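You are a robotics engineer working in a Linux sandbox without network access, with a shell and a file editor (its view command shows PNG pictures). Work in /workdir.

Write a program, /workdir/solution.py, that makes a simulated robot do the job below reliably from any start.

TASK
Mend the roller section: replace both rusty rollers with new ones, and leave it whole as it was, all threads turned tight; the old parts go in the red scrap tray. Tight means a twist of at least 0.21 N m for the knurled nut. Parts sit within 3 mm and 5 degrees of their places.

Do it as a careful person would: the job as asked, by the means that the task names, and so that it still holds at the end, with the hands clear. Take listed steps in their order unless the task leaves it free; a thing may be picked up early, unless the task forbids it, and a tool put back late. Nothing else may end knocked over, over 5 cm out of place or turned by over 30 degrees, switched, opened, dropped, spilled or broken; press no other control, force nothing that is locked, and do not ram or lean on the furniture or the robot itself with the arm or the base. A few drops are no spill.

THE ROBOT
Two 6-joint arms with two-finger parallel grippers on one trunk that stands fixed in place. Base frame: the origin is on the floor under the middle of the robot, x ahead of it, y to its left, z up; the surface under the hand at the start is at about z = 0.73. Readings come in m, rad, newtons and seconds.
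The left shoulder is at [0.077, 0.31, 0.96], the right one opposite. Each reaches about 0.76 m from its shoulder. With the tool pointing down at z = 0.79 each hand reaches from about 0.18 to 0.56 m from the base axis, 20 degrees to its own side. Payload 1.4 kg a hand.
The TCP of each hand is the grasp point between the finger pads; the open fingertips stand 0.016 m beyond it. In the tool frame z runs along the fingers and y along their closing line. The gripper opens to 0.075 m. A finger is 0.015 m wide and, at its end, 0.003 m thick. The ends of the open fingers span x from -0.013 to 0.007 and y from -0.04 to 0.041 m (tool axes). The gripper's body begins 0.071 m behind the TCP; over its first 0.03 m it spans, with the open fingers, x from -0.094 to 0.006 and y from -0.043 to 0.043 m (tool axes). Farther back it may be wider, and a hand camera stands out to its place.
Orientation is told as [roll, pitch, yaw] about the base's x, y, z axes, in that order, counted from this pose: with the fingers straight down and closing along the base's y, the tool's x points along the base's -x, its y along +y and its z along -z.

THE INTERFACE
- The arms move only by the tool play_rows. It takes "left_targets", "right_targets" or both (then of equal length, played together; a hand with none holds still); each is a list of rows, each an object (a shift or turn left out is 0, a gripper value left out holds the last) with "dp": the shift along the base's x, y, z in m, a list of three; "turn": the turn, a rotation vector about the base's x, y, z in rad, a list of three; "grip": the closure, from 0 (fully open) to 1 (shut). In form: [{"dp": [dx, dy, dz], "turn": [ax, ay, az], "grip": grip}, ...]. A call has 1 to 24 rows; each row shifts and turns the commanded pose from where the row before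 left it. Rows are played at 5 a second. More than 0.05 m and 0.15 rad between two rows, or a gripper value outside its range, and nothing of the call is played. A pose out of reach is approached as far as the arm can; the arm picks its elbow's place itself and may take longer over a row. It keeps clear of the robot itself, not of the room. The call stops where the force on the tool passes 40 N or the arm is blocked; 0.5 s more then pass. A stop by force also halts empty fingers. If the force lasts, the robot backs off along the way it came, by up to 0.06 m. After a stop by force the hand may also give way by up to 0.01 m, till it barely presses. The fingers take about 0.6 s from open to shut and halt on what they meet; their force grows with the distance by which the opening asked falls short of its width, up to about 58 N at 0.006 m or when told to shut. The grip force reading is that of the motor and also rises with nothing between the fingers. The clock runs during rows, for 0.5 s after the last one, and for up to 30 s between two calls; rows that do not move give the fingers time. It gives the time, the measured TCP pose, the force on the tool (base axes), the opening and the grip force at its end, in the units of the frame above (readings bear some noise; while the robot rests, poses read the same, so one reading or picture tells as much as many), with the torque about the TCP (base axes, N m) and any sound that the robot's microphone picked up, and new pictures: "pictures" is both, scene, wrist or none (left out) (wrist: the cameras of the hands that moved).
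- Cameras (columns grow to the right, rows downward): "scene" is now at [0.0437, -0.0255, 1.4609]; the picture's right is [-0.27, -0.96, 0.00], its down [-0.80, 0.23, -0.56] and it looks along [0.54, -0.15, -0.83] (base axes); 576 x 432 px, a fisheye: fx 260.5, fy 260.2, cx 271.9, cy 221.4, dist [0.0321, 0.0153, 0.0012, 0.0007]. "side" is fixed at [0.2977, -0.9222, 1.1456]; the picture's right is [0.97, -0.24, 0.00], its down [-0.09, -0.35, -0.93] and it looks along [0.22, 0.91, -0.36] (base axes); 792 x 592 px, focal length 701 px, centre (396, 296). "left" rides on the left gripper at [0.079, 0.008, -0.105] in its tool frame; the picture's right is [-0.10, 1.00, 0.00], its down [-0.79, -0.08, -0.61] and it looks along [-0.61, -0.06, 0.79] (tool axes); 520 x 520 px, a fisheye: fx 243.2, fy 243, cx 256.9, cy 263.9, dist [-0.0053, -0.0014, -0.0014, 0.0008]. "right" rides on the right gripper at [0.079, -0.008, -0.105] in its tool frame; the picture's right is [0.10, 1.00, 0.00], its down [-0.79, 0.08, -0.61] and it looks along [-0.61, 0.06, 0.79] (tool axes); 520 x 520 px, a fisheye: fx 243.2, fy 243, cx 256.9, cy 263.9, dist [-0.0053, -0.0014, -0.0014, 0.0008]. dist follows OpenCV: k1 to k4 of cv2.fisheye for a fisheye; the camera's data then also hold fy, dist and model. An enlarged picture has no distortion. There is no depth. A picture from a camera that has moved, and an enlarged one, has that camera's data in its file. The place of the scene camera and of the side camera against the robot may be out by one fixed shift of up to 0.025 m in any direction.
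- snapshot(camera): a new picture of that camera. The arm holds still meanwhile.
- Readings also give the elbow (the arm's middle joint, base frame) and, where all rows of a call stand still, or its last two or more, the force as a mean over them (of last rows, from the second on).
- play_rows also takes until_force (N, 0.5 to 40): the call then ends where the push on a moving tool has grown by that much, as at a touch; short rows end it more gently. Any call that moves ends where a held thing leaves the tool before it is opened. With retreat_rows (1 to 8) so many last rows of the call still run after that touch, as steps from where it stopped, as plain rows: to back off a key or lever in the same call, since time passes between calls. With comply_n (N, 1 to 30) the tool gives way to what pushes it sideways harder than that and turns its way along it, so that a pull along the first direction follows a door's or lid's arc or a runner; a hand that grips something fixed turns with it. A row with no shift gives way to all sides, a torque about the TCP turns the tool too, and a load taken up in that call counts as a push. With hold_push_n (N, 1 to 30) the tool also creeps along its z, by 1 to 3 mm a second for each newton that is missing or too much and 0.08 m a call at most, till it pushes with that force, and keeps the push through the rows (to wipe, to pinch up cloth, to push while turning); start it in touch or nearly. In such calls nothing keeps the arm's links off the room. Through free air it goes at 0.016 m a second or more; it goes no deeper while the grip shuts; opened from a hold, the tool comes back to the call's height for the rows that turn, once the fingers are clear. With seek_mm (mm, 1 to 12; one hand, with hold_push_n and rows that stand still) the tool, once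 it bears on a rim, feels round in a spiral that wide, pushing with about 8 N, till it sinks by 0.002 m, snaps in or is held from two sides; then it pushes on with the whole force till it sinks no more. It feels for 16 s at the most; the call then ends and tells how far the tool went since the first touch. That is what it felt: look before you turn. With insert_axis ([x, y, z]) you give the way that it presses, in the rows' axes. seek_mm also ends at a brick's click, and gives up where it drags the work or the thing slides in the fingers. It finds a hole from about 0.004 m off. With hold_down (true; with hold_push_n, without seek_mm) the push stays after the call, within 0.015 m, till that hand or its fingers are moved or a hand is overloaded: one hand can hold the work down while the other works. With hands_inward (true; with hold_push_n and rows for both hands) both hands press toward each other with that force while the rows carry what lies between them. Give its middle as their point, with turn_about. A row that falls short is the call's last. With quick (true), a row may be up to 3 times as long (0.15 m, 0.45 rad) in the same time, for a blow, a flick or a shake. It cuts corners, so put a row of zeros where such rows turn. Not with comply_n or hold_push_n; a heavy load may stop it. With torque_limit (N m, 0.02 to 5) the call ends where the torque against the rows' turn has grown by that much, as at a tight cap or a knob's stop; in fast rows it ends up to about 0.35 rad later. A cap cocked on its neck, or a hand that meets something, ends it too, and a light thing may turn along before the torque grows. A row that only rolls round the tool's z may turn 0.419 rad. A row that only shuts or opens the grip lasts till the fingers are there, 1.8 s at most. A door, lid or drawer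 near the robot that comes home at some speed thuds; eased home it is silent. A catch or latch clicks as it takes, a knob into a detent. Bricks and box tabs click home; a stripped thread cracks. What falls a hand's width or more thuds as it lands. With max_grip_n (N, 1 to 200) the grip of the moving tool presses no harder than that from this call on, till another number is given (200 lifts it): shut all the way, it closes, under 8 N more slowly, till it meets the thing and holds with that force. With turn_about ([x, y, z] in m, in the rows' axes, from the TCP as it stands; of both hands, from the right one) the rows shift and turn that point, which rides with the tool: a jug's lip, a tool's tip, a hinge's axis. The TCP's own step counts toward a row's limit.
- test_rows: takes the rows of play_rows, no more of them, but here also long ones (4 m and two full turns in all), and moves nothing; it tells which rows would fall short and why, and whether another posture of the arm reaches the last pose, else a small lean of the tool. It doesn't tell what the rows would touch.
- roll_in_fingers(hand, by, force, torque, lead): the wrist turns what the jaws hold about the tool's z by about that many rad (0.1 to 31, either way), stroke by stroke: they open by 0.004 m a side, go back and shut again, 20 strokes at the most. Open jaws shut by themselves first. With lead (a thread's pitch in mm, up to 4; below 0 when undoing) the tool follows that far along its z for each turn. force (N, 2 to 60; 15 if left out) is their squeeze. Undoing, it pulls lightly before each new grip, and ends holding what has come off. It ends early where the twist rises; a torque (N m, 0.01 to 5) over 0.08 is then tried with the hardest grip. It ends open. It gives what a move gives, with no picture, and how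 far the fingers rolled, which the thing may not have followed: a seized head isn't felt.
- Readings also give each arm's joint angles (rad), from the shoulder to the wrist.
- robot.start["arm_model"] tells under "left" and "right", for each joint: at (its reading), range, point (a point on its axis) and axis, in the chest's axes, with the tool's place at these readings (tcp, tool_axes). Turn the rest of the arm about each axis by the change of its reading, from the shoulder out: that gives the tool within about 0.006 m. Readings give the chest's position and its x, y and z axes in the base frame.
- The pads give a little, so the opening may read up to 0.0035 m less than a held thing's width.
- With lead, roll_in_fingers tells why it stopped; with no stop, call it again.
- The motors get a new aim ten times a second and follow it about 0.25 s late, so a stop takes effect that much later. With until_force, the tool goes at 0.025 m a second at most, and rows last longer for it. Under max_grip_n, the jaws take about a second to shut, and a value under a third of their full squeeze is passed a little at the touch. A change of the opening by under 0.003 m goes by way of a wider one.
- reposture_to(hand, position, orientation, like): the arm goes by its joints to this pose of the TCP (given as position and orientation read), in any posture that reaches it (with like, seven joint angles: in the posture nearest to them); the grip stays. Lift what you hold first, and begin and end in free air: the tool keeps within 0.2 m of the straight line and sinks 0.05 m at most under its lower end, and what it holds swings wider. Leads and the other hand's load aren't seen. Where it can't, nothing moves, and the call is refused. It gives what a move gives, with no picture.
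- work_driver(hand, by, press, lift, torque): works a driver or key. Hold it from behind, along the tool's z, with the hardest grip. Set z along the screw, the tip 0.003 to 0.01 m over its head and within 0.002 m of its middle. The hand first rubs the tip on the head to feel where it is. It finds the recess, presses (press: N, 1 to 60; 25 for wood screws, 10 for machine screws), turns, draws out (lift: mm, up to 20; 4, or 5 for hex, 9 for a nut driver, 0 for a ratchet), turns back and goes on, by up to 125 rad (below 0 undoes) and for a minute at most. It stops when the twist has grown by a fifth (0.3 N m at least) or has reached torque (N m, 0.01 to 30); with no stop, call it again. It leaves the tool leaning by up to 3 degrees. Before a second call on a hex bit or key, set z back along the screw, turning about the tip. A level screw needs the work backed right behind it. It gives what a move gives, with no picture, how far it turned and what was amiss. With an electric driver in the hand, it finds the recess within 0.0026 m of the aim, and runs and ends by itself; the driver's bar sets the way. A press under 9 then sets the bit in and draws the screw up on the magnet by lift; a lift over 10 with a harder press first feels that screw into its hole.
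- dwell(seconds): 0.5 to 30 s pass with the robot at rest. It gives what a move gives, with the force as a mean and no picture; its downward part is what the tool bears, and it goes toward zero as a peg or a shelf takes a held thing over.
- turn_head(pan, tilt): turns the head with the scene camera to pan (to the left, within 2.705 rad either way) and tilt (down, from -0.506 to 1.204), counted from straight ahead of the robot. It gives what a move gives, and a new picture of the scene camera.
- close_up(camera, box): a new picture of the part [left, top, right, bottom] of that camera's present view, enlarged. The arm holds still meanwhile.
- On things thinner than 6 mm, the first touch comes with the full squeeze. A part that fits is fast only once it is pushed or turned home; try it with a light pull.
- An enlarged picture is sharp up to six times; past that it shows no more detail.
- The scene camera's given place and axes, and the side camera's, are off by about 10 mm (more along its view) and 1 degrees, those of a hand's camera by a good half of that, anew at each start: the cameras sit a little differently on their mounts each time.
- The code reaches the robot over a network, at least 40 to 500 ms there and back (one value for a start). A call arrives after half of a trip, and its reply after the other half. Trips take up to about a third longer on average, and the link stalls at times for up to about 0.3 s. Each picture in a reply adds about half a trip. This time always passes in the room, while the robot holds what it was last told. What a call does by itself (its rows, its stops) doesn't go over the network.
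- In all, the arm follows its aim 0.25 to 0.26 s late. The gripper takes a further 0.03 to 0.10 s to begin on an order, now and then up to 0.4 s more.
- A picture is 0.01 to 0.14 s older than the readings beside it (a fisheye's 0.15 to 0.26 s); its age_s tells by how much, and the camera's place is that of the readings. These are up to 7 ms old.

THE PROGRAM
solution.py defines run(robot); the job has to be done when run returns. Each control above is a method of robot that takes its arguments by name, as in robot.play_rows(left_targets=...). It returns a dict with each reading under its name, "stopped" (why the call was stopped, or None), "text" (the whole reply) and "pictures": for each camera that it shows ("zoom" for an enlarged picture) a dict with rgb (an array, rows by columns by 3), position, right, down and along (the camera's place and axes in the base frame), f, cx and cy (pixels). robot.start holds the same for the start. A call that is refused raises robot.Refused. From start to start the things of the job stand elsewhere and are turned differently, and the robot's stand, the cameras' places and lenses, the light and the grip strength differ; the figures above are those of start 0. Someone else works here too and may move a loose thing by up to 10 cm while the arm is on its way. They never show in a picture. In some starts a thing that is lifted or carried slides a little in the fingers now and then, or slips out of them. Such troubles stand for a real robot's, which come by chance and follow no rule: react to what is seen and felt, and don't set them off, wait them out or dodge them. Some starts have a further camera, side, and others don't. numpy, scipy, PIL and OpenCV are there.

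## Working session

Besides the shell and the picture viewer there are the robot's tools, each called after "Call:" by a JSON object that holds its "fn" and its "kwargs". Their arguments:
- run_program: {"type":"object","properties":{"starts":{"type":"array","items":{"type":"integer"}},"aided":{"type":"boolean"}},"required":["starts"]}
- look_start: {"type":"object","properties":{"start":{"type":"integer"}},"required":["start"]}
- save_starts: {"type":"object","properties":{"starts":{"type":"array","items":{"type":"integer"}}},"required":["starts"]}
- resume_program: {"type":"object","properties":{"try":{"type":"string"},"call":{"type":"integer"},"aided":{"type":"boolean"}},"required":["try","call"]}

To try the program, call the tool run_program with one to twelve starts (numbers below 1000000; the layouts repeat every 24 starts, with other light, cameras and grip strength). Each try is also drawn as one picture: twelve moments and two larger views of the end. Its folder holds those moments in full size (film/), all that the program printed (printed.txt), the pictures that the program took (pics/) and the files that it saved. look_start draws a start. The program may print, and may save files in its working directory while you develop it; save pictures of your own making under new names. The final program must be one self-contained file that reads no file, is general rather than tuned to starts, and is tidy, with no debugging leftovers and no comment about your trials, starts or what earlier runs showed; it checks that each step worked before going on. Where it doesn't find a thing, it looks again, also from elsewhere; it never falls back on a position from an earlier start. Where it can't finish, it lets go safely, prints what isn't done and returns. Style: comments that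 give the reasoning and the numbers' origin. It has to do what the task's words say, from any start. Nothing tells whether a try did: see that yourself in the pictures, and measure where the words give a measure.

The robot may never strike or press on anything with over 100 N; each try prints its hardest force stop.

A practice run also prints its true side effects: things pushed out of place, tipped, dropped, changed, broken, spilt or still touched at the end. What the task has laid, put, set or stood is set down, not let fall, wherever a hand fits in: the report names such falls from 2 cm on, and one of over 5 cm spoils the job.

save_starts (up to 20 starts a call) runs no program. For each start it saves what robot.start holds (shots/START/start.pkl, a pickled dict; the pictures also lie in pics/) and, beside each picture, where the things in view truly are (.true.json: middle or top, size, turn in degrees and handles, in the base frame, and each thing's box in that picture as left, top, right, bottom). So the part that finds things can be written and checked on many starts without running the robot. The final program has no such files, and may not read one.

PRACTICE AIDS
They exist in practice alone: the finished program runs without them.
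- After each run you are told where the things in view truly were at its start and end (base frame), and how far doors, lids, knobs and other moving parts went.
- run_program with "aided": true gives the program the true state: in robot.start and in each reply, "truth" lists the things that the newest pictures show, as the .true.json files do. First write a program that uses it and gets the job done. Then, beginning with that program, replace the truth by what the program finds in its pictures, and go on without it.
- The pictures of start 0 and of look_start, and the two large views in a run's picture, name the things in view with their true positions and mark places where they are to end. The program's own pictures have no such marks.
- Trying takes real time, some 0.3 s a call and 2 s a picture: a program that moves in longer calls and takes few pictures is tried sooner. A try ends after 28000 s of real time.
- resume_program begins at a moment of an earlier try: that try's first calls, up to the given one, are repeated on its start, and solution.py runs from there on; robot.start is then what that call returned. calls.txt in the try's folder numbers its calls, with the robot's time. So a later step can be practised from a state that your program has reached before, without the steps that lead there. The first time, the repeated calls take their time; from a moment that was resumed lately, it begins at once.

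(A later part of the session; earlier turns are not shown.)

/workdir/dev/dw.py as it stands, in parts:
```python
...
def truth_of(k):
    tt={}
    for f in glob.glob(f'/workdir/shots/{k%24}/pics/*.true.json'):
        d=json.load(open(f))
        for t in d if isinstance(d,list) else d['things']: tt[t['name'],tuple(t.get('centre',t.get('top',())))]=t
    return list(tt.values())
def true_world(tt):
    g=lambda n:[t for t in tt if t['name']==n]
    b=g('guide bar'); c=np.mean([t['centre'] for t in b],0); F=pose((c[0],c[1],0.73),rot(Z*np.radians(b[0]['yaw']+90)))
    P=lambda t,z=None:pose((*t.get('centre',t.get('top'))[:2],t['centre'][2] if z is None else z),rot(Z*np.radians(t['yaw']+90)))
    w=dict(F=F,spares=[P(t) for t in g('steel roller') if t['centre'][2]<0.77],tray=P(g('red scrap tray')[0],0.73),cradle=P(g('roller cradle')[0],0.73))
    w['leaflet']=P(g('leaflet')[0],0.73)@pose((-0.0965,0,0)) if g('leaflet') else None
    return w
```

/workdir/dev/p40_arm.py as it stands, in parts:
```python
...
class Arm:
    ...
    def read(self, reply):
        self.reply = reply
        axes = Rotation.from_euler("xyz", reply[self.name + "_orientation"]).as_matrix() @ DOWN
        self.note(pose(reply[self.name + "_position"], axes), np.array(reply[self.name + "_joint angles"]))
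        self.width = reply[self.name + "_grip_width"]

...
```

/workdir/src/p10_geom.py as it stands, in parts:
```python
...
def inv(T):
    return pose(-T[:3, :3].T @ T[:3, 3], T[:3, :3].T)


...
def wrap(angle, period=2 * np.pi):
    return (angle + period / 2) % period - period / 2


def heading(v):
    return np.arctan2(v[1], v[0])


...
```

```bash
cd /workdir; cat src/p25_find.py; cat src/p30_kin.py
```

```text
def colour_classes(view):
    """For each stuff, how much each pixel looks like it (0 to 1). Colours are taken against the green mat's,
    which cancels the camera's cast and exposure; the bounds are the ranges that the stuffs then cover."""
    log = np.log(view.rgb + 8)
    image = np.dstack([log[..., 0] - log[..., 1], log[..., 2] - log[..., 1], log.mean(-1)])
    # The mat is the greenest of the colours that cover much of the table in front of the robot.
    zone = np.mgrid[0.15:0.8:0.008, -0.7:0.8:0.008, TABLE_Z:1].reshape(3, -1).T
    pixels = view.project(zone)
    seen = view.sample(pixels[None], image)[0][view.shows(pixels) & ((zone - view.T[:3, 3]) @ view.T[:3, 2] > 0)]
    seen = np.vstack([seen[seen[:, 2] > 4.2], (-0.23, -0.03, 4.9)])
    counts, reds, blues = np.histogram2d(*seen.T[:2], (32, 20), ((-0.54, 0.1), (-0.2, 0.2)))
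    counts = cv2.blur(counts, (3, 3))
    peaks = np.argwhere((counts == cv2.dilate(counts, np.ones((5, 5)))) & (counts >= 0.2 * counts.max()))
    i, j = min(peaks, key=sum)
    mat = seen[np.abs(seen[:, :2] - (reds[i] + 0.01, blues[j] + 0.01)).max(1) < 0.05]
    red, blue, light = np.moveaxis(image - np.median(mat, 0).astype(np.float32), -1, 0)

    def within(a, low, high):
        return np.clip(0.5 + np.minimum(a - low, high - a) / 0.05, 0, 1)

    return {TABLE: within(red, -0.09, 0.09) * within(blue, -0.09, 0.08),
            YELLOW: within(red, 0.14, 0.47) * within(blue, -9, -0.13),
            RUST: within(red, 0.46, 0.8) * within(blue, -0.5, -0.06),
            BLUE: within(red, -9, 0.05) * within(blue, 0.22, 9),
            STEEL: within(red, 0.08, 0.42) * within(blue, -0.15, 0.2) * within(light + 4 * (0.1 - blue), -0.25, 9),
            DARK: within(red, 0.05, 0.33) * within(blue, 0.07, 0.3) * within(light, -9, -0.12),
            RED: within(red - 2 * np.clip(-blue, -0.1, 0.1), 0.72, 9) * within(blue, -0.3, 0.3)}


class TopView:
    """A square of the level z as the views show it, later views over earlier ones. Each stuff's map runs from -1
    (not that) to 1, and is 0 where the level is out of sight or behind one of the `known` bodies."""

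    def __init__(self, views, z, centre, half, known=()):
        self.cell, self.z = max(0.002, half / 140), z
        steps = np.arange(-half, half, self.cell)
        self.points = np.stack(np.broadcast_arrays(centre[0] + steps, centre[1] + steps[:, None], z), -1)
        self.maps = {}
        for view in views:
            pixels = view.project(self.points)
            seen = view.shows(pixels) & ((self.points - view.T[:3, 3]) @ view.T[:3, 2] > 0.01)
            for stuff, image in colour_classes(view).items():
                self.maps[stuff] = np.where(seen, 2 * view.sample(pixels, image) - 1, self.maps.get(stuff, 0))
        eye = views[0].T[:3, 3]
        hidden = cast(eye, unit(self.points.reshape(-1, 3) - eye), known)[2].reshape(self.points.shape[:2]) >= 0
        hidden = cv2.dilate(hidden.astype(np.uint8), np.ones((3, 3))) > 0
        self.maps = {stuff: np.where(hidden, 0, m).astype(np.float32) for stuff, m in self.maps.items()}

    def matches(self, pattern, turns, count):
        """The best few places for a pattern of (stuff, weight, xs, ys) rectangles, as (score, pose)."""
        size = int(max(np.hypot(np.abs(xs).max(), np.abs(ys).max()) for _, _, xs, ys in pattern) / self.cell) + 2
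        gx, gy = np.meshgrid(*[np.arange(-size, size + 1) * self.cell] * 2)
        scores = []
        for yaw in turns:
            x, y = gx * np.cos(yaw) + gy * np.sin(yaw), gy * np.cos(yaw) - gx * np.sin(yaw)
            kernels = {}
            for stuff, weight, xs, ys in pattern:
                inside = (x >= min(xs)) & (x <= max(xs)) & (y >= min(ys)) & (y <= max(ys))
                kernels[stuff] = kernels.get(stuff, 0) + weight * inside / max(inside.sum(), 1)
            scores.append(sum(cv2.filter2D(self.maps[stuff], -1, kernel, borderType=cv2.BORDER_CONSTANT)
                              for stuff, kernel in kernels.items()))
        score, best = np.max(scores, 0), np.argmax(scores, 0)
        found = []
        for _ in range(count):
            i = np.unravel_index(score.argmax(), score.shape)
            T = pose(self.points[i], rot(Z * turns[best[i]]))
            found.append((score[i], T))
            score[np.all(np.abs(apply(inv(T), self.points)[..., :2]) < (0.6 * size * self.cell, 0.03), -1)] = -9
        return found


def patch(stuff, x, y, gap):
    """A rectangle of one stuff with half sizes x and y, and other stuff around it from `gap` on."""
    return [(stuff, 0.5, (-x, x), (-y, y))] + [
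        part for s in (-1, 1) for part in ((stuff, -0.18, (-x, x), (s * (y + gap), s * (y + gap + 0.012))),
                                           (stuff, -0.07, (s * (x + gap), s * (x + gap + 0.02)), (-y, y)))]


HALF_TURN = np.radians(np.arange(0, 180, 4))
FRAME_PATTERN = [(RUST, 0.3, (-0.07, 0.07), (-0.125, 0.125))] + [
    part for u in (-RAIL_U, RAIL_U) for part in ((YELLOW, 0.5, (u - 0.008, u + 0.008), (-0.16, 0.16)),
                                                 (YELLOW, -0.1, (u - 0.01, u + 0.01), (0.165, 0.2)),
                                                 (YELLOW, -0.1, (u - 0.01, u + 0.01), (-0.2, -0.165)))]
LEAFLET_PATTERN = [(TABLE, -0.4, (0, 0.03), (-0.21, 0.21)), (TABLE, 0.3, (-0.025, 0), (-0.21, 0.21)),
                   (TABLE, 0.15, (0, 0.03), (0.22, 0.26)), (TABLE, 0.15, (0, 0.03), (-0.26, -0.22))]


class Kind:
    """A sort of thing: its solids, its origin's height when it lies on the table, the level and pattern by which
    a top view shows it, and how far (m, degrees; in its own axes) it may be from such a match."""

    def __init__(self, name, solids, rest, level, pattern, doubt, turns=HALF_TURN):
        self.name, self.solids, self.rest, self.level = name, solids, rest, level
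        self.pattern, self.doubt, self.turns = pattern, doubt, turns


ROLLER_DOUBT = (0.007, 0.004, 0.005), (0, 3, 3)
NUT = Kind("nut", nut_solids(), KNOB_Z, 0.016, patch(DARK, 0.011, 0.011, 0.013), ((0.004, 0.004, 0.002), (1, 1, 0)), [0.0])
BAR = Kind("bar", bar_solids(), BAR_HEIGHT / 2, 0.014, patch(YELLOW, 0.158, 0.008, 0.012),
           ((0.007, 0.004, 0.002), (0.5, 0.5, 2)))
OLD_ROLLER = Kind("rusty roller", roller_solids(True), 0.02, 0.024, patch(RUST, 0.078, 0.018, 0.006), ROLLER_DOUBT)
NEW_ROLLER = Kind("new roller", roller_solids(False), 0.02, 0.026, patch(STEEL, 0.076, 0.015, 0.009) + [
    (BLUE, 0.2, (s * 0.072, s * 0.098), (-0.018, 0.018)) for s in (-1, 1)] + [(BLUE, -0.4, (-0.06, 0.06), (-0.015, 0.015))], ROLLER_DOUBT)
TRAY = Kind("scrap tray", tray_solids(), 0, 0.025, patch(RED, 0.125, 0.08, 0.012), ((0.008, 0.008, 0.002), (0.5, 0.5, 3)))
CRADLE = Kind("cradle", cradle_solids(), 0, 0.014, patch(DARK, 0.07, 0.075, 0.008), ((0.007, 0.007, 0.002), (0.5, 0.5, 4)))


class Thing(Body):
    def __init__(self, kind, T):
        super().__init__(kind.solids, T)
        self.kind = kind


def colour_share(view, thing, others):
    """The share of what the view should show of a thing that has its main colour; 0 if it shows too little."""
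    solid = thing.solids[0]
    inside = thing.low + np.random.default_rng(0).random((400, 3)) * (thing.high - thing.low)
    points = apply(thing.T, inside)
    pixels = view.project(points)
    _, stuff, owner = cast(view.T[:3, 3], unit(points - view.T[:3, 3]), [thing, *others])
    pixels = pixels[(owner == 0) & (stuff == solid.stuff) & view.shows(pixels)]
    return view.sample(pixels[None], colour_classes(view)[solid.stuff]).mean() if len(pixels) > 25 else 0.0


def refine(view, thing, others, root=None):
    """The thing's pose fitted to the view near where it is believed to be, or None if it isn't there."""
    root = spread(*thing.kind.doubt, thing.T) if root is None else root
    motion, share, _ = fit(view, [thing], others, thing.T[:3, 3], root)
    T = motion @ thing.T
    colour = colour_share(view, thing.at(T), others) if share else 0
    refine.last = share, colour
    return T if share > 0.4 and colour > 0.45 else None


def hunt(views, kind, known, centre, half):
    """Where the views show a thing of this kind around a place, apart from the `known` bodies: the best
    candidate and whether its edges bore it out, or None."""
    top = TopView(views, TABLE_Z + kind.level, centre, half, known)
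    candidates = []
    for score, T in top.matches(kind.pattern, kind.turns, 3):
        T[2, 3] = TABLE_Z + kind.rest
        showing = [view for view in views if view.shows(view.project(T[:3, 3]), 5)]
        if score > 0.2 and showing:
            view = max(showing, key=lambda v: v.f[0] * v.shows(v.project(apply(T, kind.solids[0].corners))).mean())
            fitted = refine(view, Thing(kind, T), known)
            hunt.log.append((round(float(score), 2), *np.round(refine.last, 2).tolist()))
            if fitted is not None:
                return fitted, True
            candidates += [(T, False)] * bool(score > 0.45)
    return candidates[0] if candidates else None
hunt.log = []


DOWN = np.diag([-1.0, 1.0, -1.0])


def tool_axes(yaw, lean=0.0):
    """The tool pointing down, leant so that its tip is ahead of the wrist, then turned about the vertical."""
    return rot(Z * yaw) @ rot(-Y * lean) @ DOWN


class Chain:
    """The joints of one arm, from robot.start["arm_model"]: one about the vertical, three that pitch in the
    arm's plane, and two that cross in the wrist."""

    def __init__(self, model, chest):
        self.used = [i for i, (low, high) in enumerate(model["range"]) if high > low]
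        self.at, self.range, points, axes = (np.array(model[k], float)[self.used]
                                             for k in ("at", "range", "point", "axis"))
        self.points, self.axes = apply(chest, points), unit(axes) @ chest[:3, :3].T
        self.cross = np.array([np.cross(np.eye(3), a) for a in self.axes])
        self.tool = chest @ pose(model["tcp"], Rotation.from_matrix(np.transpose(model["tool_axes"])).as_matrix())
        self.upright, J, points = self.forward(np.zeros(6))
        self.upright_axes = J[3:].T
        wrist = points[4] + J[3:, 4] * ((points[5] - points[4]) @ J[3:, 4])
        self.wrist = apply(inv(self.upright), wrist)
        # In the arm's plane a point is a complex number, up + 1j * out, so that pitching multiplies it.
        self.base = points[0]
        self.links = np.diff([(p - self.base) @ (1j, 0, 1) for p in (self.base, *points[1:4], wrist)])
        self.straight = np.angle(self.links[1] / self.links[2])

    def forward(self, q):
        """The tool's pose, its twist for each joint, and a point on each joint's axis."""
        angle = (q - self.at)[:, None, None]
        turns = np.eye(3) + np.sin(angle) * self.cross + (1 - np.cos(angle)) * (self.cross @ self.cross)
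        R, t = np.eye(3), np.zeros(3)
        points, axes = np.empty((6, 3)), np.empty((6, 3))
        for i in range(6):
            points[i], axes[i] = R @ self.points[i] + t, R @ self.axes[i]
            R = R @ turns[i]
            t = points[i] - R @ self.points[i]
        T = pose(t, R) @ self.tool
        return T, np.vstack([np.cross(axes, T[:3, 3] - points).T, axes.T]), points

    def backward(self, poses):
        """The angles, with the elbow up, for many poses; one that is too far gives a straight elbow."""
        wrist = poses[:, :3, :3] @ self.wrist + poses[:, :3, 3] - self.base
        swing = np.arctan2(wrist[:, 1], wrist[:, 0])
        R = rot(-swing[:, None] * Z) @ poses[:, :3, :3]
        pitch = np.arctan2(R[:, 0, 2], R[:, 2, 2]) % (2 * np.pi)
        q5 = np.arccos(np.clip(R[:, :, 2] @ self.upright[:3, 2], -1, 1))
        rest = rot(-q5[:, None] * self.upright_axes[4]) @ rot(-pitch[:, None] * Y) @ R @ self.upright[:3, :3].T
        start, upper, lower, last = self.links
        span = wrist[:, 2] + 1j * np.hypot(wrist[:, 0], wrist[:, 1]) - start - last * np.exp(1j * pitch)
        cos = (np.abs(span) ** 2 - abs(upper) ** 2 - abs(lower) ** 2) / (2 * abs(upper) * abs(lower))
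        q3 = self.straight + np.arccos(np.clip(cos, -1, 1))
        q2 = np.angle(span / (upper + lower * np.exp(1j * q3)))
        return np.column_stack([swing * self.upright_axes[0, 2], q2, q3, pitch - q2 - q3, q5,
                                rotvec(rest) @ self.upright_axes[5]])

    def room(self, q):
        """How far (rad) each joint is from its nearer end; the elbow's end is where it is nearly straight."""
        low = np.where(np.arange(6) == 2, self.straight + 0.2, self.range[:, 0])
        return np.minimum(q - low, self.range[:, 1] - q)
```

```bash
cd /workdir; cat dev/p40_arm.py; cat dev/x_log.py; cat dev/e4.py; cat dev/dw.py; cat dev/mk.sh
```

```text
class Calibration:
    """Where a hand and its camera truly are, given the motors' angles: a Kalman filter over the joints' offsets,
    their sag under gravity and their slack, the camera's seat on its mount, the arm's place against the work,
    and a small rest that holds only near the last posture seen."""

    OFFSET, SAG, SLACK, MOUNT, BASE, REST = (slice(6 * i, 6 * i + 6) for i in range(6))
    REST_SIZE = np.r_[[0.0004] * 3, [0.0015] * 3]

    def __init__(self, chain, mount):
        self.chain, self.mount = chain, mount
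        self.x = np.zeros(36)
        self.x[self.SLACK] = (0.0025, 0.0005, 0.0005, 0.001, 0.002, 0.0015)
        self.P = np.diag(np.r_[0.02, 0.02, 0.02, 0.03, 0.03, 0.03,
                               0, 0.002, 0.002, 0.008, 0.008, 0,
                               0.001, 0.0005, 0.0005, 0.001, 0.001, 0.001,
                               0.007, 0.005, 0.007, 0.006, 0.006, 0.008,
                               0.012, 0.012, 0.003, 0.003, 0.003, 0.015, self.REST_SIZE] ** 2)
        self.seen_at = chain.at

    def gravity(self, q):
        """Rough joint torques (N m) from the links' weights; only their run over the postures matters."""
        T, J, points = self.chain.forward(q)
        places = np.array([points[0], points[1:3].mean(0), points[2:4].mean(0), points[4], points[5],
                           apply(T, (-0.044, 0, -0.1))])
        weights = np.array([0, 14, 10, 4.5, 4, 7])[:, None]
        moment = np.cumsum((weights * places)[::-1], 0)[::-1] - np.cumsum(weights[::-1], 0)[::-1] * points
        return (np.cross(moment, -Z) * J[3:].T).sum(1)

    def fading(self, q):
        return np.exp(-np.linalg.norm(q - self.seen_at) / 0.8)

    def joint_error(self, q, side):
        return self.x[self.OFFSET] + self.x[self.SAG] * self.gravity(q) - self.x[self.SLACK] * side

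    def tool(self, q, side):
        """`side` tells for each joint which way (-1 to 1) its motor has taken up the slack."""
        T = self.chain.forward(q + self.joint_error(q, side))[0]
        return moved(moved(T, self.x[self.BASE], self.chain.points[0]), self.x[self.REST] * self.fading(q))

    def camera_seat(self):
        return moved(self.mount, self.x[self.MOUNT])

    def slopes(self, q, side):
        """How the camera's twist about its own centre depends on the filter's state."""
        T = self.tool(q, side)
        eye = apply(T, self.camera_seat()[:3, 3])

        def carried(pivot):
            A = np.eye(6)
            A[:3, 3:] = np.cross(np.eye(3), eye - pivot).T
            return A

        J = carried(T[:3, 3]) @ self.chain.forward(q)[1]
        return np.hstack([J, J * self.gravity(q), -J * side, np.kron(np.eye(2), T[:3, :3]),
                          carried(self.chain.points[0]), carried(T[:3, 3])])

    def arrive(self, q):
        keep = np.ones(36)
        keep[self.REST] = self.fading(q)
        self.x, self.P = self.x * keep, self.P * np.outer(keep, keep)
        self.P[self.REST, self.REST] += np.diag(self.REST_SIZE ** 2) * (1.05 - keep[-1] ** 2)
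        self.seen_at = q

    def doubt(self, q, side):
        H = self.slopes(q, side)
        return H @ self.P @ H.T

    def update(self, H, error, noise):
        gain = self.P @ H.T @ np.linalg.inv(H @ self.P @ H.T + noise)
        self.x = self.x + gain @ error
        self.P = self.P - gain @ H @ self.P
        self.P = (self.P + self.P.T) / 2


class Stopped(Exception):
    """A move was ended by the robot."""


class Arm:
    """One arm, moved in true poses. Each joint follows its aim only once that leads by a dead band, and its link
    follows the motor only once the slack is taken up; both are added to the aim in the direction of travel."""

    STILL = np.array([0.001, 0.002, 0.002, 0.003, 0.003, 0.003])
    LATE = np.array([0, 0, 0, 0.12, 0.12, 0.12])

    def __init__(self, robot, name):
        self.robot, self.name = robot, name
        start = robot.start
        self.chain = Chain(start["arm_model"][name], pose(start["chest position"], np.transpose(start["chest axes"])))
        self.q, self.side = self.chain.at, np.zeros(6)
        self.cal = None
        self.read(start)
        self.cal = Calibration(self.chain, inv(self.chain.forward(self.q)[0]) @ View(start["pictures"][name]).T)
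        self.aim = self.q.copy()
        # Dead bands in rad, toward smaller and toward larger angles; they are refined as the arm moves.
        self.lead = np.array([-1, 1])[:, None] * np.array([0.0055, 0.02, 0.012, 0.014, 0.014, 0.015])
        self.sag = np.zeros(6)

    def read(self, reply):
        self.reply = reply
        axes = Rotation.from_euler("xyz", reply[self.name + "_orientation"]).as_matrix() @ DOWN
        self.note(pose(reply[self.name + "_position"], axes), np.array(reply[self.name + "_joint angles"]))
        self.width = reply[self.name + "_grip_width"]

    def note(self, T, angles=None):
        q = self.chain.solve(T, self.q if angles is None else angles[self.chain.used])[0]
        self.side = np.clip(self.side + (q - self.q) / 0.003, -1, 1)
        self.q = q

    @property
    def tool(self):
        return self.cal.tool(self.q, self.side)

    def body(self):
        return Body(hand(self.width), self.tool)

    def angles(self, T, seed=None):
        """Motor angles (slack centred) that put the tool at the true pose T, and by how much they miss it."""
        q = self.q if seed is None else seed
        for _ in range(3):
            q, miss = self.chain.solve(self.chain.forward(q)[0] @ inv(self.cal.tool(q, 0)) @ T, q)
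        return q, miss

    def play(self, aims, grips=None, **options):
        """Sends joint aims, one for each row, as steps of the tool's pose."""
        rows, T = [], self.chain.forward(self.aim)[0]
        for i, aim in enumerate(aims):
            T, before = self.chain.forward(aim)[0], T
            step = between(before, T)
            # A row may hold 0.05 m and 0.15 rad.
            parts = 1 + int(max(np.linalg.norm(step[:3]) / 0.049, np.linalg.norm(step[3:]) / 0.148))
            row = {"dp": (step[:3] / parts).tolist(), "turn": (step[3:] / parts).tolist()}
            rows += [row if grips is None else {**row, "grip": float(grips[i])}] * parts
        self.aim = aims[-1]
        for first in range(0, len(rows), 24):
            self.read(self.robot.play_rows(**{self.name + "_targets": rows[first:first + 24]}, **options))
            if self.reply["stopped"]:
                raise Stopped(self.reply["stopped"])

    def push(self, way):
        """What to add to the motor angles so that the links travel this way (-1, 0 or 1 for each joint)."""
        middle, half = self.lead.mean(0), (self.lead[1] - self.lead[0]) / 2
        return self.sag + middle + way * (half + self.slack)

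    @property
    def slack(self):
        return np.abs(self.cal.x[Calibration.SLACK])

    def aims_along(self, postures):
        """Aims that drag the links through these postures, and the way each joint went last."""
        aims, way = [], np.zeros(6)
        mark = before = self.q - self.slack * self.side
        for q in postures:
            moving = np.abs(q - mark) > self.STILL
            way, mark = np.where(moving, np.sign(q - mark), way), np.where(moving, q, mark)
            aims.append(q + self.push(way) + self.LATE * (q - before) / 0.2)
            before = q
        return aims, way

    def follow(self, postures, rest=4, grips=None, free=True, **options):
        """Runs through postures, one for each row. In free air, how far the joints that moved to the last then
        trail their aims corrects their dead bands."""
        postures = list(postures)
        start = self.q
        aims, way = self.aims_along(postures + postures[-1:] * rest)
        if grips is not None:
            grips = list(np.broadcast_to(grips, len(postures)))
            grips += grips[-1:] * rest
        self.play(aims, grips, **options)
        if free and rest > 2:
            run_up = np.abs(postures[-1] - ([start] + postures)[-4:][0])
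            for j in np.flatnonzero((run_up > 0.008) & (way != 0)):
                lead = self.lead[int(way[j] > 0)]
                lead[j] += 0.7 * np.clip(self.aim[j] - self.q[j] - self.sag[j] - lead[j], -0.012, 0.012)

    def line(self, A, B, q, speed):
        """Postures on the straight way from pose A to pose B, one for each row."""
        twist = between(A, B)
        count = int(max(1, np.ceil(np.linalg.norm(twist[:3]) / (0.2 * speed)), np.ceil(np.linalg.norm(twist[3:]) / 0.1)))
        postures = []
        for i in range(count):
            q = self.angles(moved(A, twist * (i + 1) / count), q)[0]
            postures.append(q)
        return postures

    def glide(self, T, speed=0.1, rest=4, grip=None, **options):
        self.follow(self.line(self.tool, T, self.q, speed), rest, grip, **options)

    def run_up(self, q):
        """A short way down to posture q on which every joint moves enough to slide evenly instead of jumping."""
        J = self.chain.forward(q)[1]
        back = np.linalg.solve(J.T @ J + 1e-4 * np.eye(6), J.T @ np.r_[0, 0, 0.008, 0, 0, 0])
        back[[0, 4, 5]] = 1e-6 * np.array([1, -np.sign(J[:3, 0] @ J[:3, 4]), 1])
        back = np.sign(back) * np.clip(np.abs(back), (0.009, 0.02, 0.02, 0.02, 0.02, 0.02), 0.05)
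        return [q + share * back for share in (1, 1, 1, 2 / 3, 1 / 3, 0)]

    def settle(self, T, within=0.0006, tries=4):
        """Comes down to T again and again until the tool is there."""
        for _ in range(tries):
            if np.linalg.norm(between(self.tool, T)[:3]) < within:
                return True
            self.follow(self.run_up(self.angles(T)[0]), rest=3)
            P('   settle',mm(between(T,self.tool)),np.round((self.aim-self.q)*1e3,1))
        return np.linalg.norm(between(self.tool, T)[:3]) < within

    def look(self, box=None):
        """A picture from this hand, placed where the camera is believed to be."""
        if box is None:
            view = View(self.robot.snapshot(camera=self.name)["pictures"][self.name])
        else:
            view = View(self.robot.close_up(camera=self.name, box=box)["pictures"]["zoom"])
        self.note(view.T @ inv(self.cal.mount))
        view.T = self.tool @ self.cal.camera_seat()
        return view

    def learn_mount(self, view):
        """The fingers show where the camera sits against them."""
        view.T = self.cal.camera_seat()
        tips = np.array([0, 0, 0.005])
        motion, share, _ = fit(view, [Body(hand(self.width), np.eye(4))], [], view.T[:3, 3], spread(0.006, 0.3))
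        if share > 0.6:
            H = np.zeros((3, 36))
            H[:, Calibration.MOUNT] = np.hstack([np.eye(3), np.cross(np.eye(3), tips - view.T[:3, 3]).T])
            self.cal.update(H, apply(inv(motion), tips) - tips, np.diag([0.0005, 0.0003, 0.0005]) ** 2)
        view.T = self.tool @ self.cal.camera_seat()
        return share

    def learn_pose(self, view, known, others=()):
        """Corrects the calibration by the edges of bodies whose places are known; False if they were not found."""
        cal = self.cal
        cal.arrive(self.q)
        loose = 4 * cal.doubt(self.q, self.side) + spread(0.0015, 0.4) ** 2
        eye = view.T[:3, 3]
        motion, share, information = fit(view, known, [self.body(), *others], eye, np.linalg.cholesky(loose))
        self.last = share, between(self.tool, inv(motion) @ self.tool)
        if share < 0.45:
            return False
        seen = inv(motion) @ view.T
        noise = np.linalg.inv(information + np.linalg.inv(loose)) + spread(0.0001, 0.03) ** 2
        cal.update(cal.slopes(self.q, self.side), between(view.T, seen), noise)
        view.T = self.tool @ cal.camera_seat()
        return True


import pickle
np.set_printoptions(precision=2,suppress=True,linewidth=170)
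OUT=open('out.txt','w')
LOG=[]
def P(*a): print('[%d]'%len(LOG),*a,file=OUT); OUT.flush()
def mm(t): return np.r_[t[:3]*1e3,np.degrees(t[3:])]
class Spy:
    def __init__(s,r): s._r=r; s.start=r.start; s.Refused=r.Refused; s.last=r.start; s.tag=''
    def __getattr__(s,name):
        def f(**k):
            r=getattr(s._r,name)(**k)
            if 'left_position' in r: s.last=r
            LOG.append(dict(n=len(LOG)+1,name=name,tag=s.tag,args=k,r={a:b for a,b in {**s.last,**r}.items() if a!='pictures'},pics={c:{a:(b if a!='rgb' else cv2.imencode('.png',b)[1]) for a,b in p.items()} for c,p in r.get('pictures',{}).items()}))
            return r
        return f
def TL(p,yaw,lean=0): return pose(p,tool_axes(np.radians(yaw),np.radians(lean)))
def whole(F):
    B=[Body(rails(),F)]
    for u in (-RAIL_U,RAIL_U):
        B+= [Body(bar(),F@pose((u,0,0.059))),Body(nut(),F@pose((u,0,0.068)))]
    for i,v in enumerate(ROLLER_V): B.append(Body(roller(i%2==1),F@pose((0,v,ROLLER_Z))))
    return B
def tr(r,name): return [(t['centre'],t['yaw'],t['tilt']) for t in r.get('truth',[]) if t['name']==name]
def run(robot):
    r=Spy(robot)
    try: main(r)
    finally: pickle.dump(dict(start={a:b for a,b in robot.start.items() if a!='pictures'},log=LOG),open('log.pkl','wb'))
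def main(r):
    A=Arm(r,'right'); Lf=Arm(r,'left')
    c=np.mean([t[0] for t in tr(r.start,'guide bar')],0)
    F=pose((c[0],c[1],0.73)); W=whole(F)
    Lf.glide(TL([0.2,0.55,0.98],40),speed=0.2)
    def see(tag,W=W):
        r.tag=tag; v=A.look(); ok=A.learn_pose(v,W); P(tag,ok,'%.2f'%A.last[0],mm(A.last[1])); return v
    def at(T,tag='',**k):
        A.glide(T,**k); P(tag,'glide err',mm(between(T,A.tool)))
    N=apply(F,(-RAIL_U,0,0.082))
    A.glide(TL(N+[0.06,0,0.09],0,10),rest=6)
    v=A.look(); P('mount',A.learn_mount(v),A.cal.x[18:24]*1e3); A.learn_pose(v,W); P(A.last[0],mm(A.last[1]))
    at(TL(N+[0,0,0.05],60,0)); see('a')
    at(TL(N+[0,0,0.04],-40,0)); see('b')
    A.settle(TL(N+[0,0,0.04],-40,0),within=0.0001,tries=5)
    C=pose((0.002,0,-0.009))
    def G(yaw,dz=0): return TL(N+[0,0,dz],yaw,0)@C
    at(G(-40),speed=0.03,grip=0.3); see('d')
    turned=0; y0,y1=-40,90
    def arc(a,b,z0,z1,q,step=15):
        n=int(np.ceil(abs(b-a)/step)); out=[]
        for i in range(1,n+1): q=A.angles(G(a+(b-a)*i/n,z0+(z1-z0)*i/n),q)[0]; out.append(q)
        return out
    def playq(aims,grips,**k):
        rows=[];T=A.chain.forward(A.aim)[0]
        for a,g in zip(aims,grips):
            T,b=A.chain.forward(a)[0],T; s=between(b,T); rows.append(dict(dp=s[:3].tolist(),turn=s[3:].tolist(),grip=g))
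        A.aim=aims[-1]; A.read(r.play_rows(right_targets=rows,quick=True,**k))
        if A.reply['stopped']: P('STOP',A.reply['stopped'],A.reply['text'][:200])
    for i in range(22):
        z0=min(turned/360*0.00125,0.008); z1=min((turned+y1-y0)/360*0.00125,0.008)
        r.tag='stroke'
        qs=[A.angles(G(y0,z0))[0]]*3
        if i==0:
            for d in (2,4,6,8,12):
                qq=qs+arc(y0,y0+d,0,0,A.q)*3; playq(A.aims_along(qq)[0],[0.72]*len(qq)); qs=[]
                P('break',d,mm(between(G(y0+d),A.tool)),A.reply['right_torque'],A.reply['right_gripper_force'],A.width)
        qs=qs+arc(y0+(12 if i==0 else 0),y1,z0,z1,A.q); qs+=qs[-1:]
        playq(A.aims_along(qs)[0],[0.65]*len(qs)); turned+=y1-y0
        P('turn',turned,mm(between(G(y1,z1),A.tool)),A.reply['right_torque'],A.reply['right_contact_force'],A.reply['right_gripper_force'],A.width,A.reply['time'])
        if turned>5.3*360:
            T=A.tool; A.glide(G(y1,z1+0.012),speed=0.03,rest=2,free=False); up=A.tool[2,3]-T[2,3]
            P('pull',up*1e3,A.reply['right_contact_force'],A.reply['stopped'])
            if up>0.006: break
            A.glide(G(y1,z1),rest=1,free=False)
        qs=qs[-1:]*2+arc(y1,y0,z1,z1,A.q); qs+=qs[-1:]
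        playq(A.aims_along(qs)[0],[0.3]*len(qs))
        P('   back',mm(between(G(y0,z1),A.tool)),A.width)
        if i%4==0 or turned>5*360: P(tr(r.snapshot(camera='right'),'knurled nut')[:1])
    at(G(20,0.04)); see('nut up',W[:2]+W[3:]); A.look([200,150,340,330]); P(tr(r.last,'knurled nut'))
    at(G(0,0.04)@pose((0,0,0),rot(Y*0.0))); 
    Pk=apply(F,(-0.02,-0.21,0.014))
    at(TL(Pk+[0,0,0.1],0)@C); at(TL(Pk+[0,0,0.004],0)@C,speed=0.05); at(TL(Pk+[0,0,-0.003],0)@C,speed=0.02,free=False)
    A.play([A.aim]*3,[0.3]*3); A.look([200,150,340,330]); at(TL(Pk+[0,0,0.11],0)@C); 
    W2=W[:2]+W[3:]
    at(TL(N+[0.03,0,0.03],0,35)); see('stud',W2); A.look([200,150,340,290])
    B=apply(F,(-RAIL_U,-0.07,0.059))
    B=apply(F,(-RAIL_U,0,0.059))
    at(TL(B+[0,0,0.06],90),grip=0.55); see('bar',W2); A.settle(TL(B+[0,0,0.05],90))
    at(TL(B+[0,0.002,0.010],90),speed=0.03); see('bar2',W2)
    A.play([A.aim]*4,[1]*4); P(A.width,A.reply['right_gripper_force']); A.look()
    at(TL(B+[0,0.002,0.03],90),speed=0.02,free=False); P(tr(r.snapshot(camera='right'),'guide bar'),A.reply['right_contact_force'])
    at(TL(B+[0,0.002,0.06],90),speed=0.02,free=False); P(tr(r.snapshot(camera='right'),'guide bar'),A.reply['right_contact_force'],(A.aim-A.q)*1e3)
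    r.tag='held'; A.look([180,140,360,320]); r.snapshot(camera='side')
    at(TL(B+[0,0.002,0.10],90),free=False)
    Pk=apply(F,(-0.15,0,0.009))
    at(TL(Pk+[0,0,0.15],90),free=False); at(TL(Pk+[0,0,0.02],90),free=False,speed=0.05);  at(TL(Pk+[0,0,0.008],90),free=False,speed=0.02)
    A.play([A.aim]*3,[0.55]*3); at(TL(Pk+[0,0,0.15],90),grip=0.55); P(tr(r.snapshot(camera='right'),'guide bar'))
    W3=W[:1]+W[3:]
    for tag,p,yaw,lean,boxes in [('v1',(-0.06,0,0.10),0,30,[[200,130,340,270],[90,120,230,260]]),('v2',(-0.093,-0.09,0.11),0,-20,[[200,100,340,240],[110,100,250,240]]),('v3',(-0.093,-0.10,0.10),90,25,[[200,120,340,260]])]:
        at(TL(apply(F,p),yaw,lean),grip=0); see(tag,W3)
        for bx in boxes: A.look(bx)
# development helpers (not part of the solution)
import sys, pickle, json, glob, os, time
for _f in ['p10_geom','p20_fit','p15_parts','p25_find','p30_kin','p40_arm','p50_plan','p60_job']:
    _f='/workdir/src/%s.py'%_f
    if os.path.exists(_f): exec(compile(open(_f).read(),_f,'exec'))
np.set_printoptions(precision=2,suppress=True,linewidth=170)
def load(path):
    d=json.load(open(path+'.json')); d['rgb']=cv2.imread(path+'.png')[:,:,::-1]; return d
def overlay(view,traced,others=(),scale=2,crop=None):
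    im=cv2.resize(view.rgb[:,:,::-1].astype(np.uint8),None,fx=scale,fy=scale,interpolation=cv2.INTER_CUBIC)
    o=Outline(view,traced,others,np.zeros(3))
    if len(o):
      f,w=match(view,o,2)
      for p,ff,ww in zip(o.pixels,f,w):
        q=(p+0.5)*scale-0.5
        cv2.circle(im,(int(q[0]*16),int(q[1]*16)),14,(0,255,0) if ww>0.25 and abs(ff)<1 else (255,0,255),-1,cv2.LINE_AA,4)
    if crop: im=im[crop[1]*scale:crop[3]*scale,crop[0]*scale:crop[2]*scale]
    return im
def mm(t): return np.r_[t[:3]*1e3,np.degrees(t[3:])]
def grid(ims,n):
    h=max(i.shape[0] for i in ims); w=max(i.shape[1] for i in ims)
    ims=[cv2.copyMakeBorder(i,0,h-i.shape[0],0,w-i.shape[1],0) for i in ims]
    while len(ims)%n: ims.append(np.zeros_like(ims[0]))
    return np.vstack([np.hstack(ims[i:i+n]) for i in range(0,len(ims),n)])
def oldlog(run): return pickle.load(open(f'/workdir/runs/{run}/log.pkl','rb'))
def getview(e,c=None):
    p=dict(e['pics'][c] if c else list(e['pics'].values())[0]); p['rgb']=cv2.imdecode(p['rgb'],1); return View(p)
def gettool(r,h): return pose(r[h+'_position'],Rotation.from_euler('xyz',r[h+'_orientation']).as_matrix()@DOWN)
def whole(F):
    B=[Body(frame_solids(),F)]
    for u in (-RAIL_U,RAIL_U):
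        B+= [Body(bar_solids(),F@pose((u,0,0.059),rot(Z*np.pi/2))),Body(nut_solids(),F@pose((u,0,0.082)))]
    for i,v in enumerate(SLOT_V): B.append(Body(roller_solids(i%2==1),F@pose((0,v,AXLE_Z))))
    return B
def bgr(v): return v.rgb[:,:,::-1].astype(np.uint8).copy()
def truth_of(k):
    tt={}
    for f in glob.glob(f'/workdir/shots/{k%24}/pics/*.true.json'):
        d=json.load(open(f))
        for t in d if isinstance(d,list) else d['things']: tt[t['name'],tuple(t.get('centre',t.get('top',())))]=t
    return list(tt.values())
def true_world(tt):
    g=lambda n:[t for t in tt if t['name']==n]
    b=g('guide bar'); c=np.mean([t['centre'] for t in b],0); F=pose((c[0],c[1],0.73),rot(Z*np.radians(b[0]['yaw']+90)))
    P=lambda t,z=None:pose((*t.get('centre',t.get('top'))[:2],t['centre'][2] if z is None else z),rot(Z*np.radians(t['yaw']+90)))
    w=dict(F=F,spares=[P(t) for t in g('steel roller') if t['centre'][2]<0.77],tray=P(g('red scrap tray')[0],0.73),cradle=P(g('roller cradle')[0],0.73))
    w['leaflet']=P(g('leaflet')[0],0.73)@pose((-0.0965,0,0)) if g('leaflet') else None
    return w
#!/bin/bash
cd /workdir; cat dev/p10_geom.py dev/p20_fit.py dev/p15_parts.py dev/p30_kin.py dev/p40_arm.py dev/x_log.py "$@" > solution.py; date
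```

View /workdir/start0/pics/000_side.png

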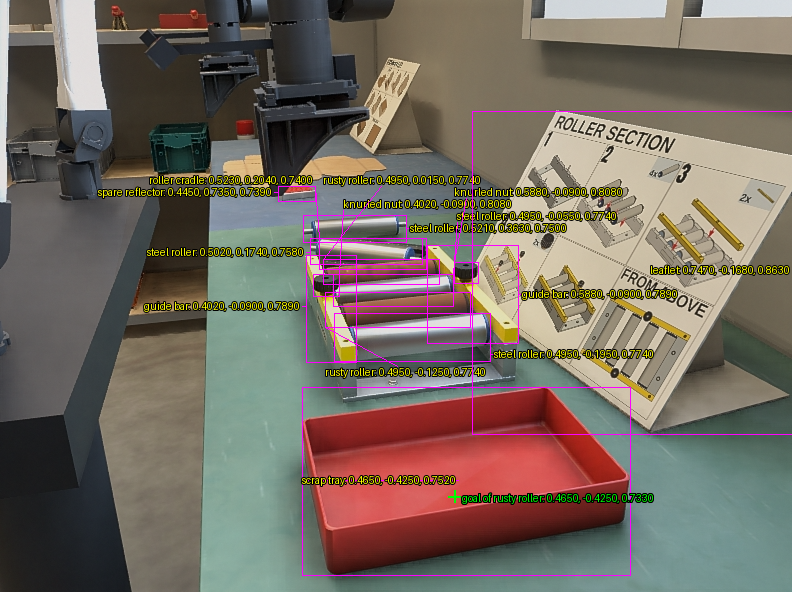

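```bash
cd /workdir; ls runs | head -50; ls runs/009* | head -30; cat dev/e5.py; python3 - <<'E'
exec(open('dev/dw.py').read())
for k in range(24):
    w=true_world(truth_of(k)); F=w['F']; Fi=inv(F)
    f=lambda T:'(%.3f,%.3f,%.3f|%4.0f)'%(*(Fi@T)[:3,3],np.degrees(wrap(heading((Fi@T)[:3,0]),np.pi)))
    print(k,'F %.3f %.3f %3.0f'%(*F[:2,3],np.degrees(wrap(heading(F[:3,0]),np.pi))),'sp',*[f(T) for T in w['spares']],'cr',f(w['cradle']),'tray',f(w['tray']),'lf',f(w['leaflet']) if w['leaflet'] is not None else None)
E
```

```text
003_start0
004_start1
005_start1
006_start1
007_start1
008_start1
008_start17
009_start10
009_start13
009_start14
009_start16
009_start18
009_start19
009_start20
009_start21
009_start4
009_start5
009_start6
009_start7
runs/009_start10:
calls.txt
film
film.png
log.pkl
out.txt
pics
printed.txt
solution.py

runs/009_start13:
calls.txt
film
film.png
log.pkl
out.txt
pics
printed.txt
solution.py

runs/009_start14:
calls.txt
film
film.png
log.pkl
out.txt
pics
printed.txt
solution.py

def main(r):
    A=Arm(r,'right'); Lf=Arm(r,'left')
    for a,s in ((Lf,1),(A,-1)):
        q1=a.angles(TL([0.06+0.3*np.cos(1.3),s*(0.3+0.3*np.sin(1.3)),1.02],s*75),seed=a.q)[0]
        a.follow([a.q+(q1-a.q)*(i+1)/12 for i in range(12)],rest=1)
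        P(a.reply['stopped'],a.q,mm(between(a.tool,a.chain.forward(q1)[0])))
    r.tag='scene'
    v=View(r.turn_head(pan=0.1,tilt=1.0)['pictures']['scene'])
    for y0,y1 in ((-0.65,-0.15),(-0.25,0.3),(0.2,0.8)):
        p=v.project(np.array([(x,y,0.75) for x in (0.15,0.45,0.78) for y in (y0,y1)]))
        lo,hi=np.maximum(p.min(0),0),np.minimum(p.max(0),[575,431])
        r.close_up(camera='scene',box=[int(lo[0]),int(lo[1]),int(hi[0]),int(hi[1])])
    q=A.q.copy()
    rep=r.reposture_to(hand='right',position=A.reply['right_position'],orientation=A.reply['right_orientation']); A.read(rep)
    P('repost',(A.q-q)*1e3,rep['time'],rep['text'][:300])
    A.aim=q.copy()
    for s in (1,-1):
        A.follow([A.q+s*0.02*(i+1) for i in range(4)],free=False); P((A.aim-A.q)*1e3,A.reply['right_contact_force'],A.reply['right_torque'])
0 F 0.495 -0.090   0 sp (0.026,0.453,0.020|   0) (0.007,0.264,0.028| -35) cr (0.028,0.294,0.000| -35) tray (-0.030,-0.335,0.000|   0) lf (0.156,-0.091,0.000|   8)
1 F 0.395 -0.190   0 sp (-0.071,0.398,0.028|  -8) (0.123,0.232,0.020|  36) cr (-0.076,0.362,0.000|  -8) tray (-0.030,-0.335,0.000|   0) lf (0.216,-0.118,0.000|   3)
2 F 0.445 -0.040   0 sp (-0.044,0.480,0.020|  36) (0.125,0.251,0.020|  52) cr (-0.030,0.320,0.000|   0) tray (-0.030,-0.335,0.000|   0) lf None
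3 F 0.495 -0.090   0 sp (-0.108,0.416,0.020|  34) (0.035,0.198,0.020|   1) cr (-0.030,0.320,0.000|   0) tray (-0.030,-0.335,0.000|   0) lf None
4 F 0.545 -0.140   0 sp (-0.109,0.411,0.020|  17) (-0.128,0.201,0.020|   3) cr (-0.030,0.320,0.000|   0) tray (-0.030,-0.335,0.000|   0) lf None
5 F 0.495 -0.190   0 sp (-0.060,0.487,0.020| -32) (0.008,0.256,0.028|  28) cr (-0.009,0.288,0.000|  28) tray (-0.030,-0.335,0.000|   0) lf None
6 F 0.445 -0.090   0 sp (0.026,0.198,0.020|  15) (0.103,0.291,0.028|   2) cr (0.102,0.327,0.000|   2) tray (-0.030,-0.335,0.000|   0) lf None
7 F 0.395 -0.040   0 sp (0.067,0.369,0.028| -12) (-0.048,0.222,0.020|  -9) cr (0.060,0.334,0.000| -12) tray (-0.030,-0.335,0.000|   0) lf (0.177,-0.085,0.000|  12)
8 F 0.395 -0.140   0 sp (0.031,0.442,0.020|  -3) (-0.097,0.227,0.020| -18) cr (-0.030,0.321,0.000|   0) tray (-0.030,-0.335,0.000|   0) lf (0.195,0.014,0.000|  -2)
9 F 0.445 0.010   0 sp (0.119,0.219,0.020|  -8) (0.003,0.328,0.028|   3) cr (0.001,0.364,0.000|   3) tray (-0.030,-0.335,0.000|   0) lf (0.167,-0.106,0.000|   5)
10 F 0.449 0.393  45 sp (0.145,0.136,0.020|  86) (-0.157,0.102,0.020| -82) cr (-0.029,0.320,0.000|   0) tray (-0.030,-0.336,0.000|   0) lf (0.216,-0.032,0.000|   6)
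11 F 0.445 -0.090   0 sp (-0.066,0.464,0.020|  13) (-0.120,0.207,0.020| -16) cr (-0.030,0.320,0.000|   0) tray (-0.030,-0.335,0.000|   0) lf None
12 F 0.445 0.010   0 sp (-0.066,0.383,0.028|  10) (0.102,0.218,0.020|  20) cr (-0.059,0.348,0.000|  10) tray (-0.030,-0.335,0.000|   0) lf (0.126,-0.082,0.000|   0)
13 F 0.445 -0.040   0 sp (-0.161,0.117,0.020|  83) (-0.078,0.327,0.028|  -8) cr (-0.073,0.363,0.000|  -8) tray (-0.030,-0.335,0.000|   0) lf (0.132,0.069,0.000|  -2)
14 F 0.395 -0.090   0 sp (-0.088,0.399,0.028|  18) (-0.095,0.209,0.020| -11) cr (-0.077,0.364,0.000|  18) tray (-0.030,-0.335,0.000|   0) lf (0.205,-0.125,0.000|   0)
15 F 0.445 -0.040   0 sp (0.006,0.472,0.020| -22) (-0.125,0.234,0.020| -32) cr (-0.030,0.320,0.000|   0) tray (-0.030,-0.335,0.000|   0) lf None
16 F 0.495 -0.040   0 sp (-0.077,0.380,0.028| -11) (-0.068,0.305,0.028| -12) cr (-0.084,0.344,0.000| -11) tray (-0.030,-0.335,0.000|   0) lf None
17 F 0.445 -0.140   0 sp (-0.009,0.490,0.020| -23) (0.037,0.234,0.028|  -1) cr (0.037,0.270,0.000|  -1) tray (-0.030,-0.335,0.000|   0) lf None
18 F 0.495 -0.040   0 sp (-0.184,0.311,0.020| -78) (0.121,0.239,0.022| -15) cr (-0.024,0.336,0.000|  -5) tray (-0.030,-0.335,0.000|   0) lf None
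19 F 0.395 -0.140   0 sp (0.050,0.370,0.028|  22) (0.086,0.245,0.020|  21) cr (0.064,0.336,0.000|  22) tray (-0.030,-0.335,0.000|   0) lf (0.232,0.016,0.000|  -3)
20 F 0.445 -0.140   0 sp (0.174,0.314,0.025|  15) (-0.166,0.142,0.020| -83) cr (0.052,0.309,0.000|  22) tray (-0.030,-0.335,0.000|   0) lf None
21 F 0.519 0.251  45 sp (-0.018,0.381,0.028|  -7) (0.118,0.184,0.020|   6) cr (-0.022,0.346,0.000|  -7) tray (-0.030,-0.335,0.000|   0) lf None
22 F 0.495 -0.040   0 sp (-0.043,0.401,0.028|   0) (0.090,0.273,0.022| -50) cr (-0.043,0.365,0.000|   0) tray (-0.030,-0.335,0.000|   0) lf None
23 F 0.445 -0.090   0 sp (-0.069,0.458,0.020|  37) (0.036,0.228,0.020|   6) cr (-0.030,0.320,0.000|   0) tray (-0.030,-0.335,0.000|   0) lf None
```

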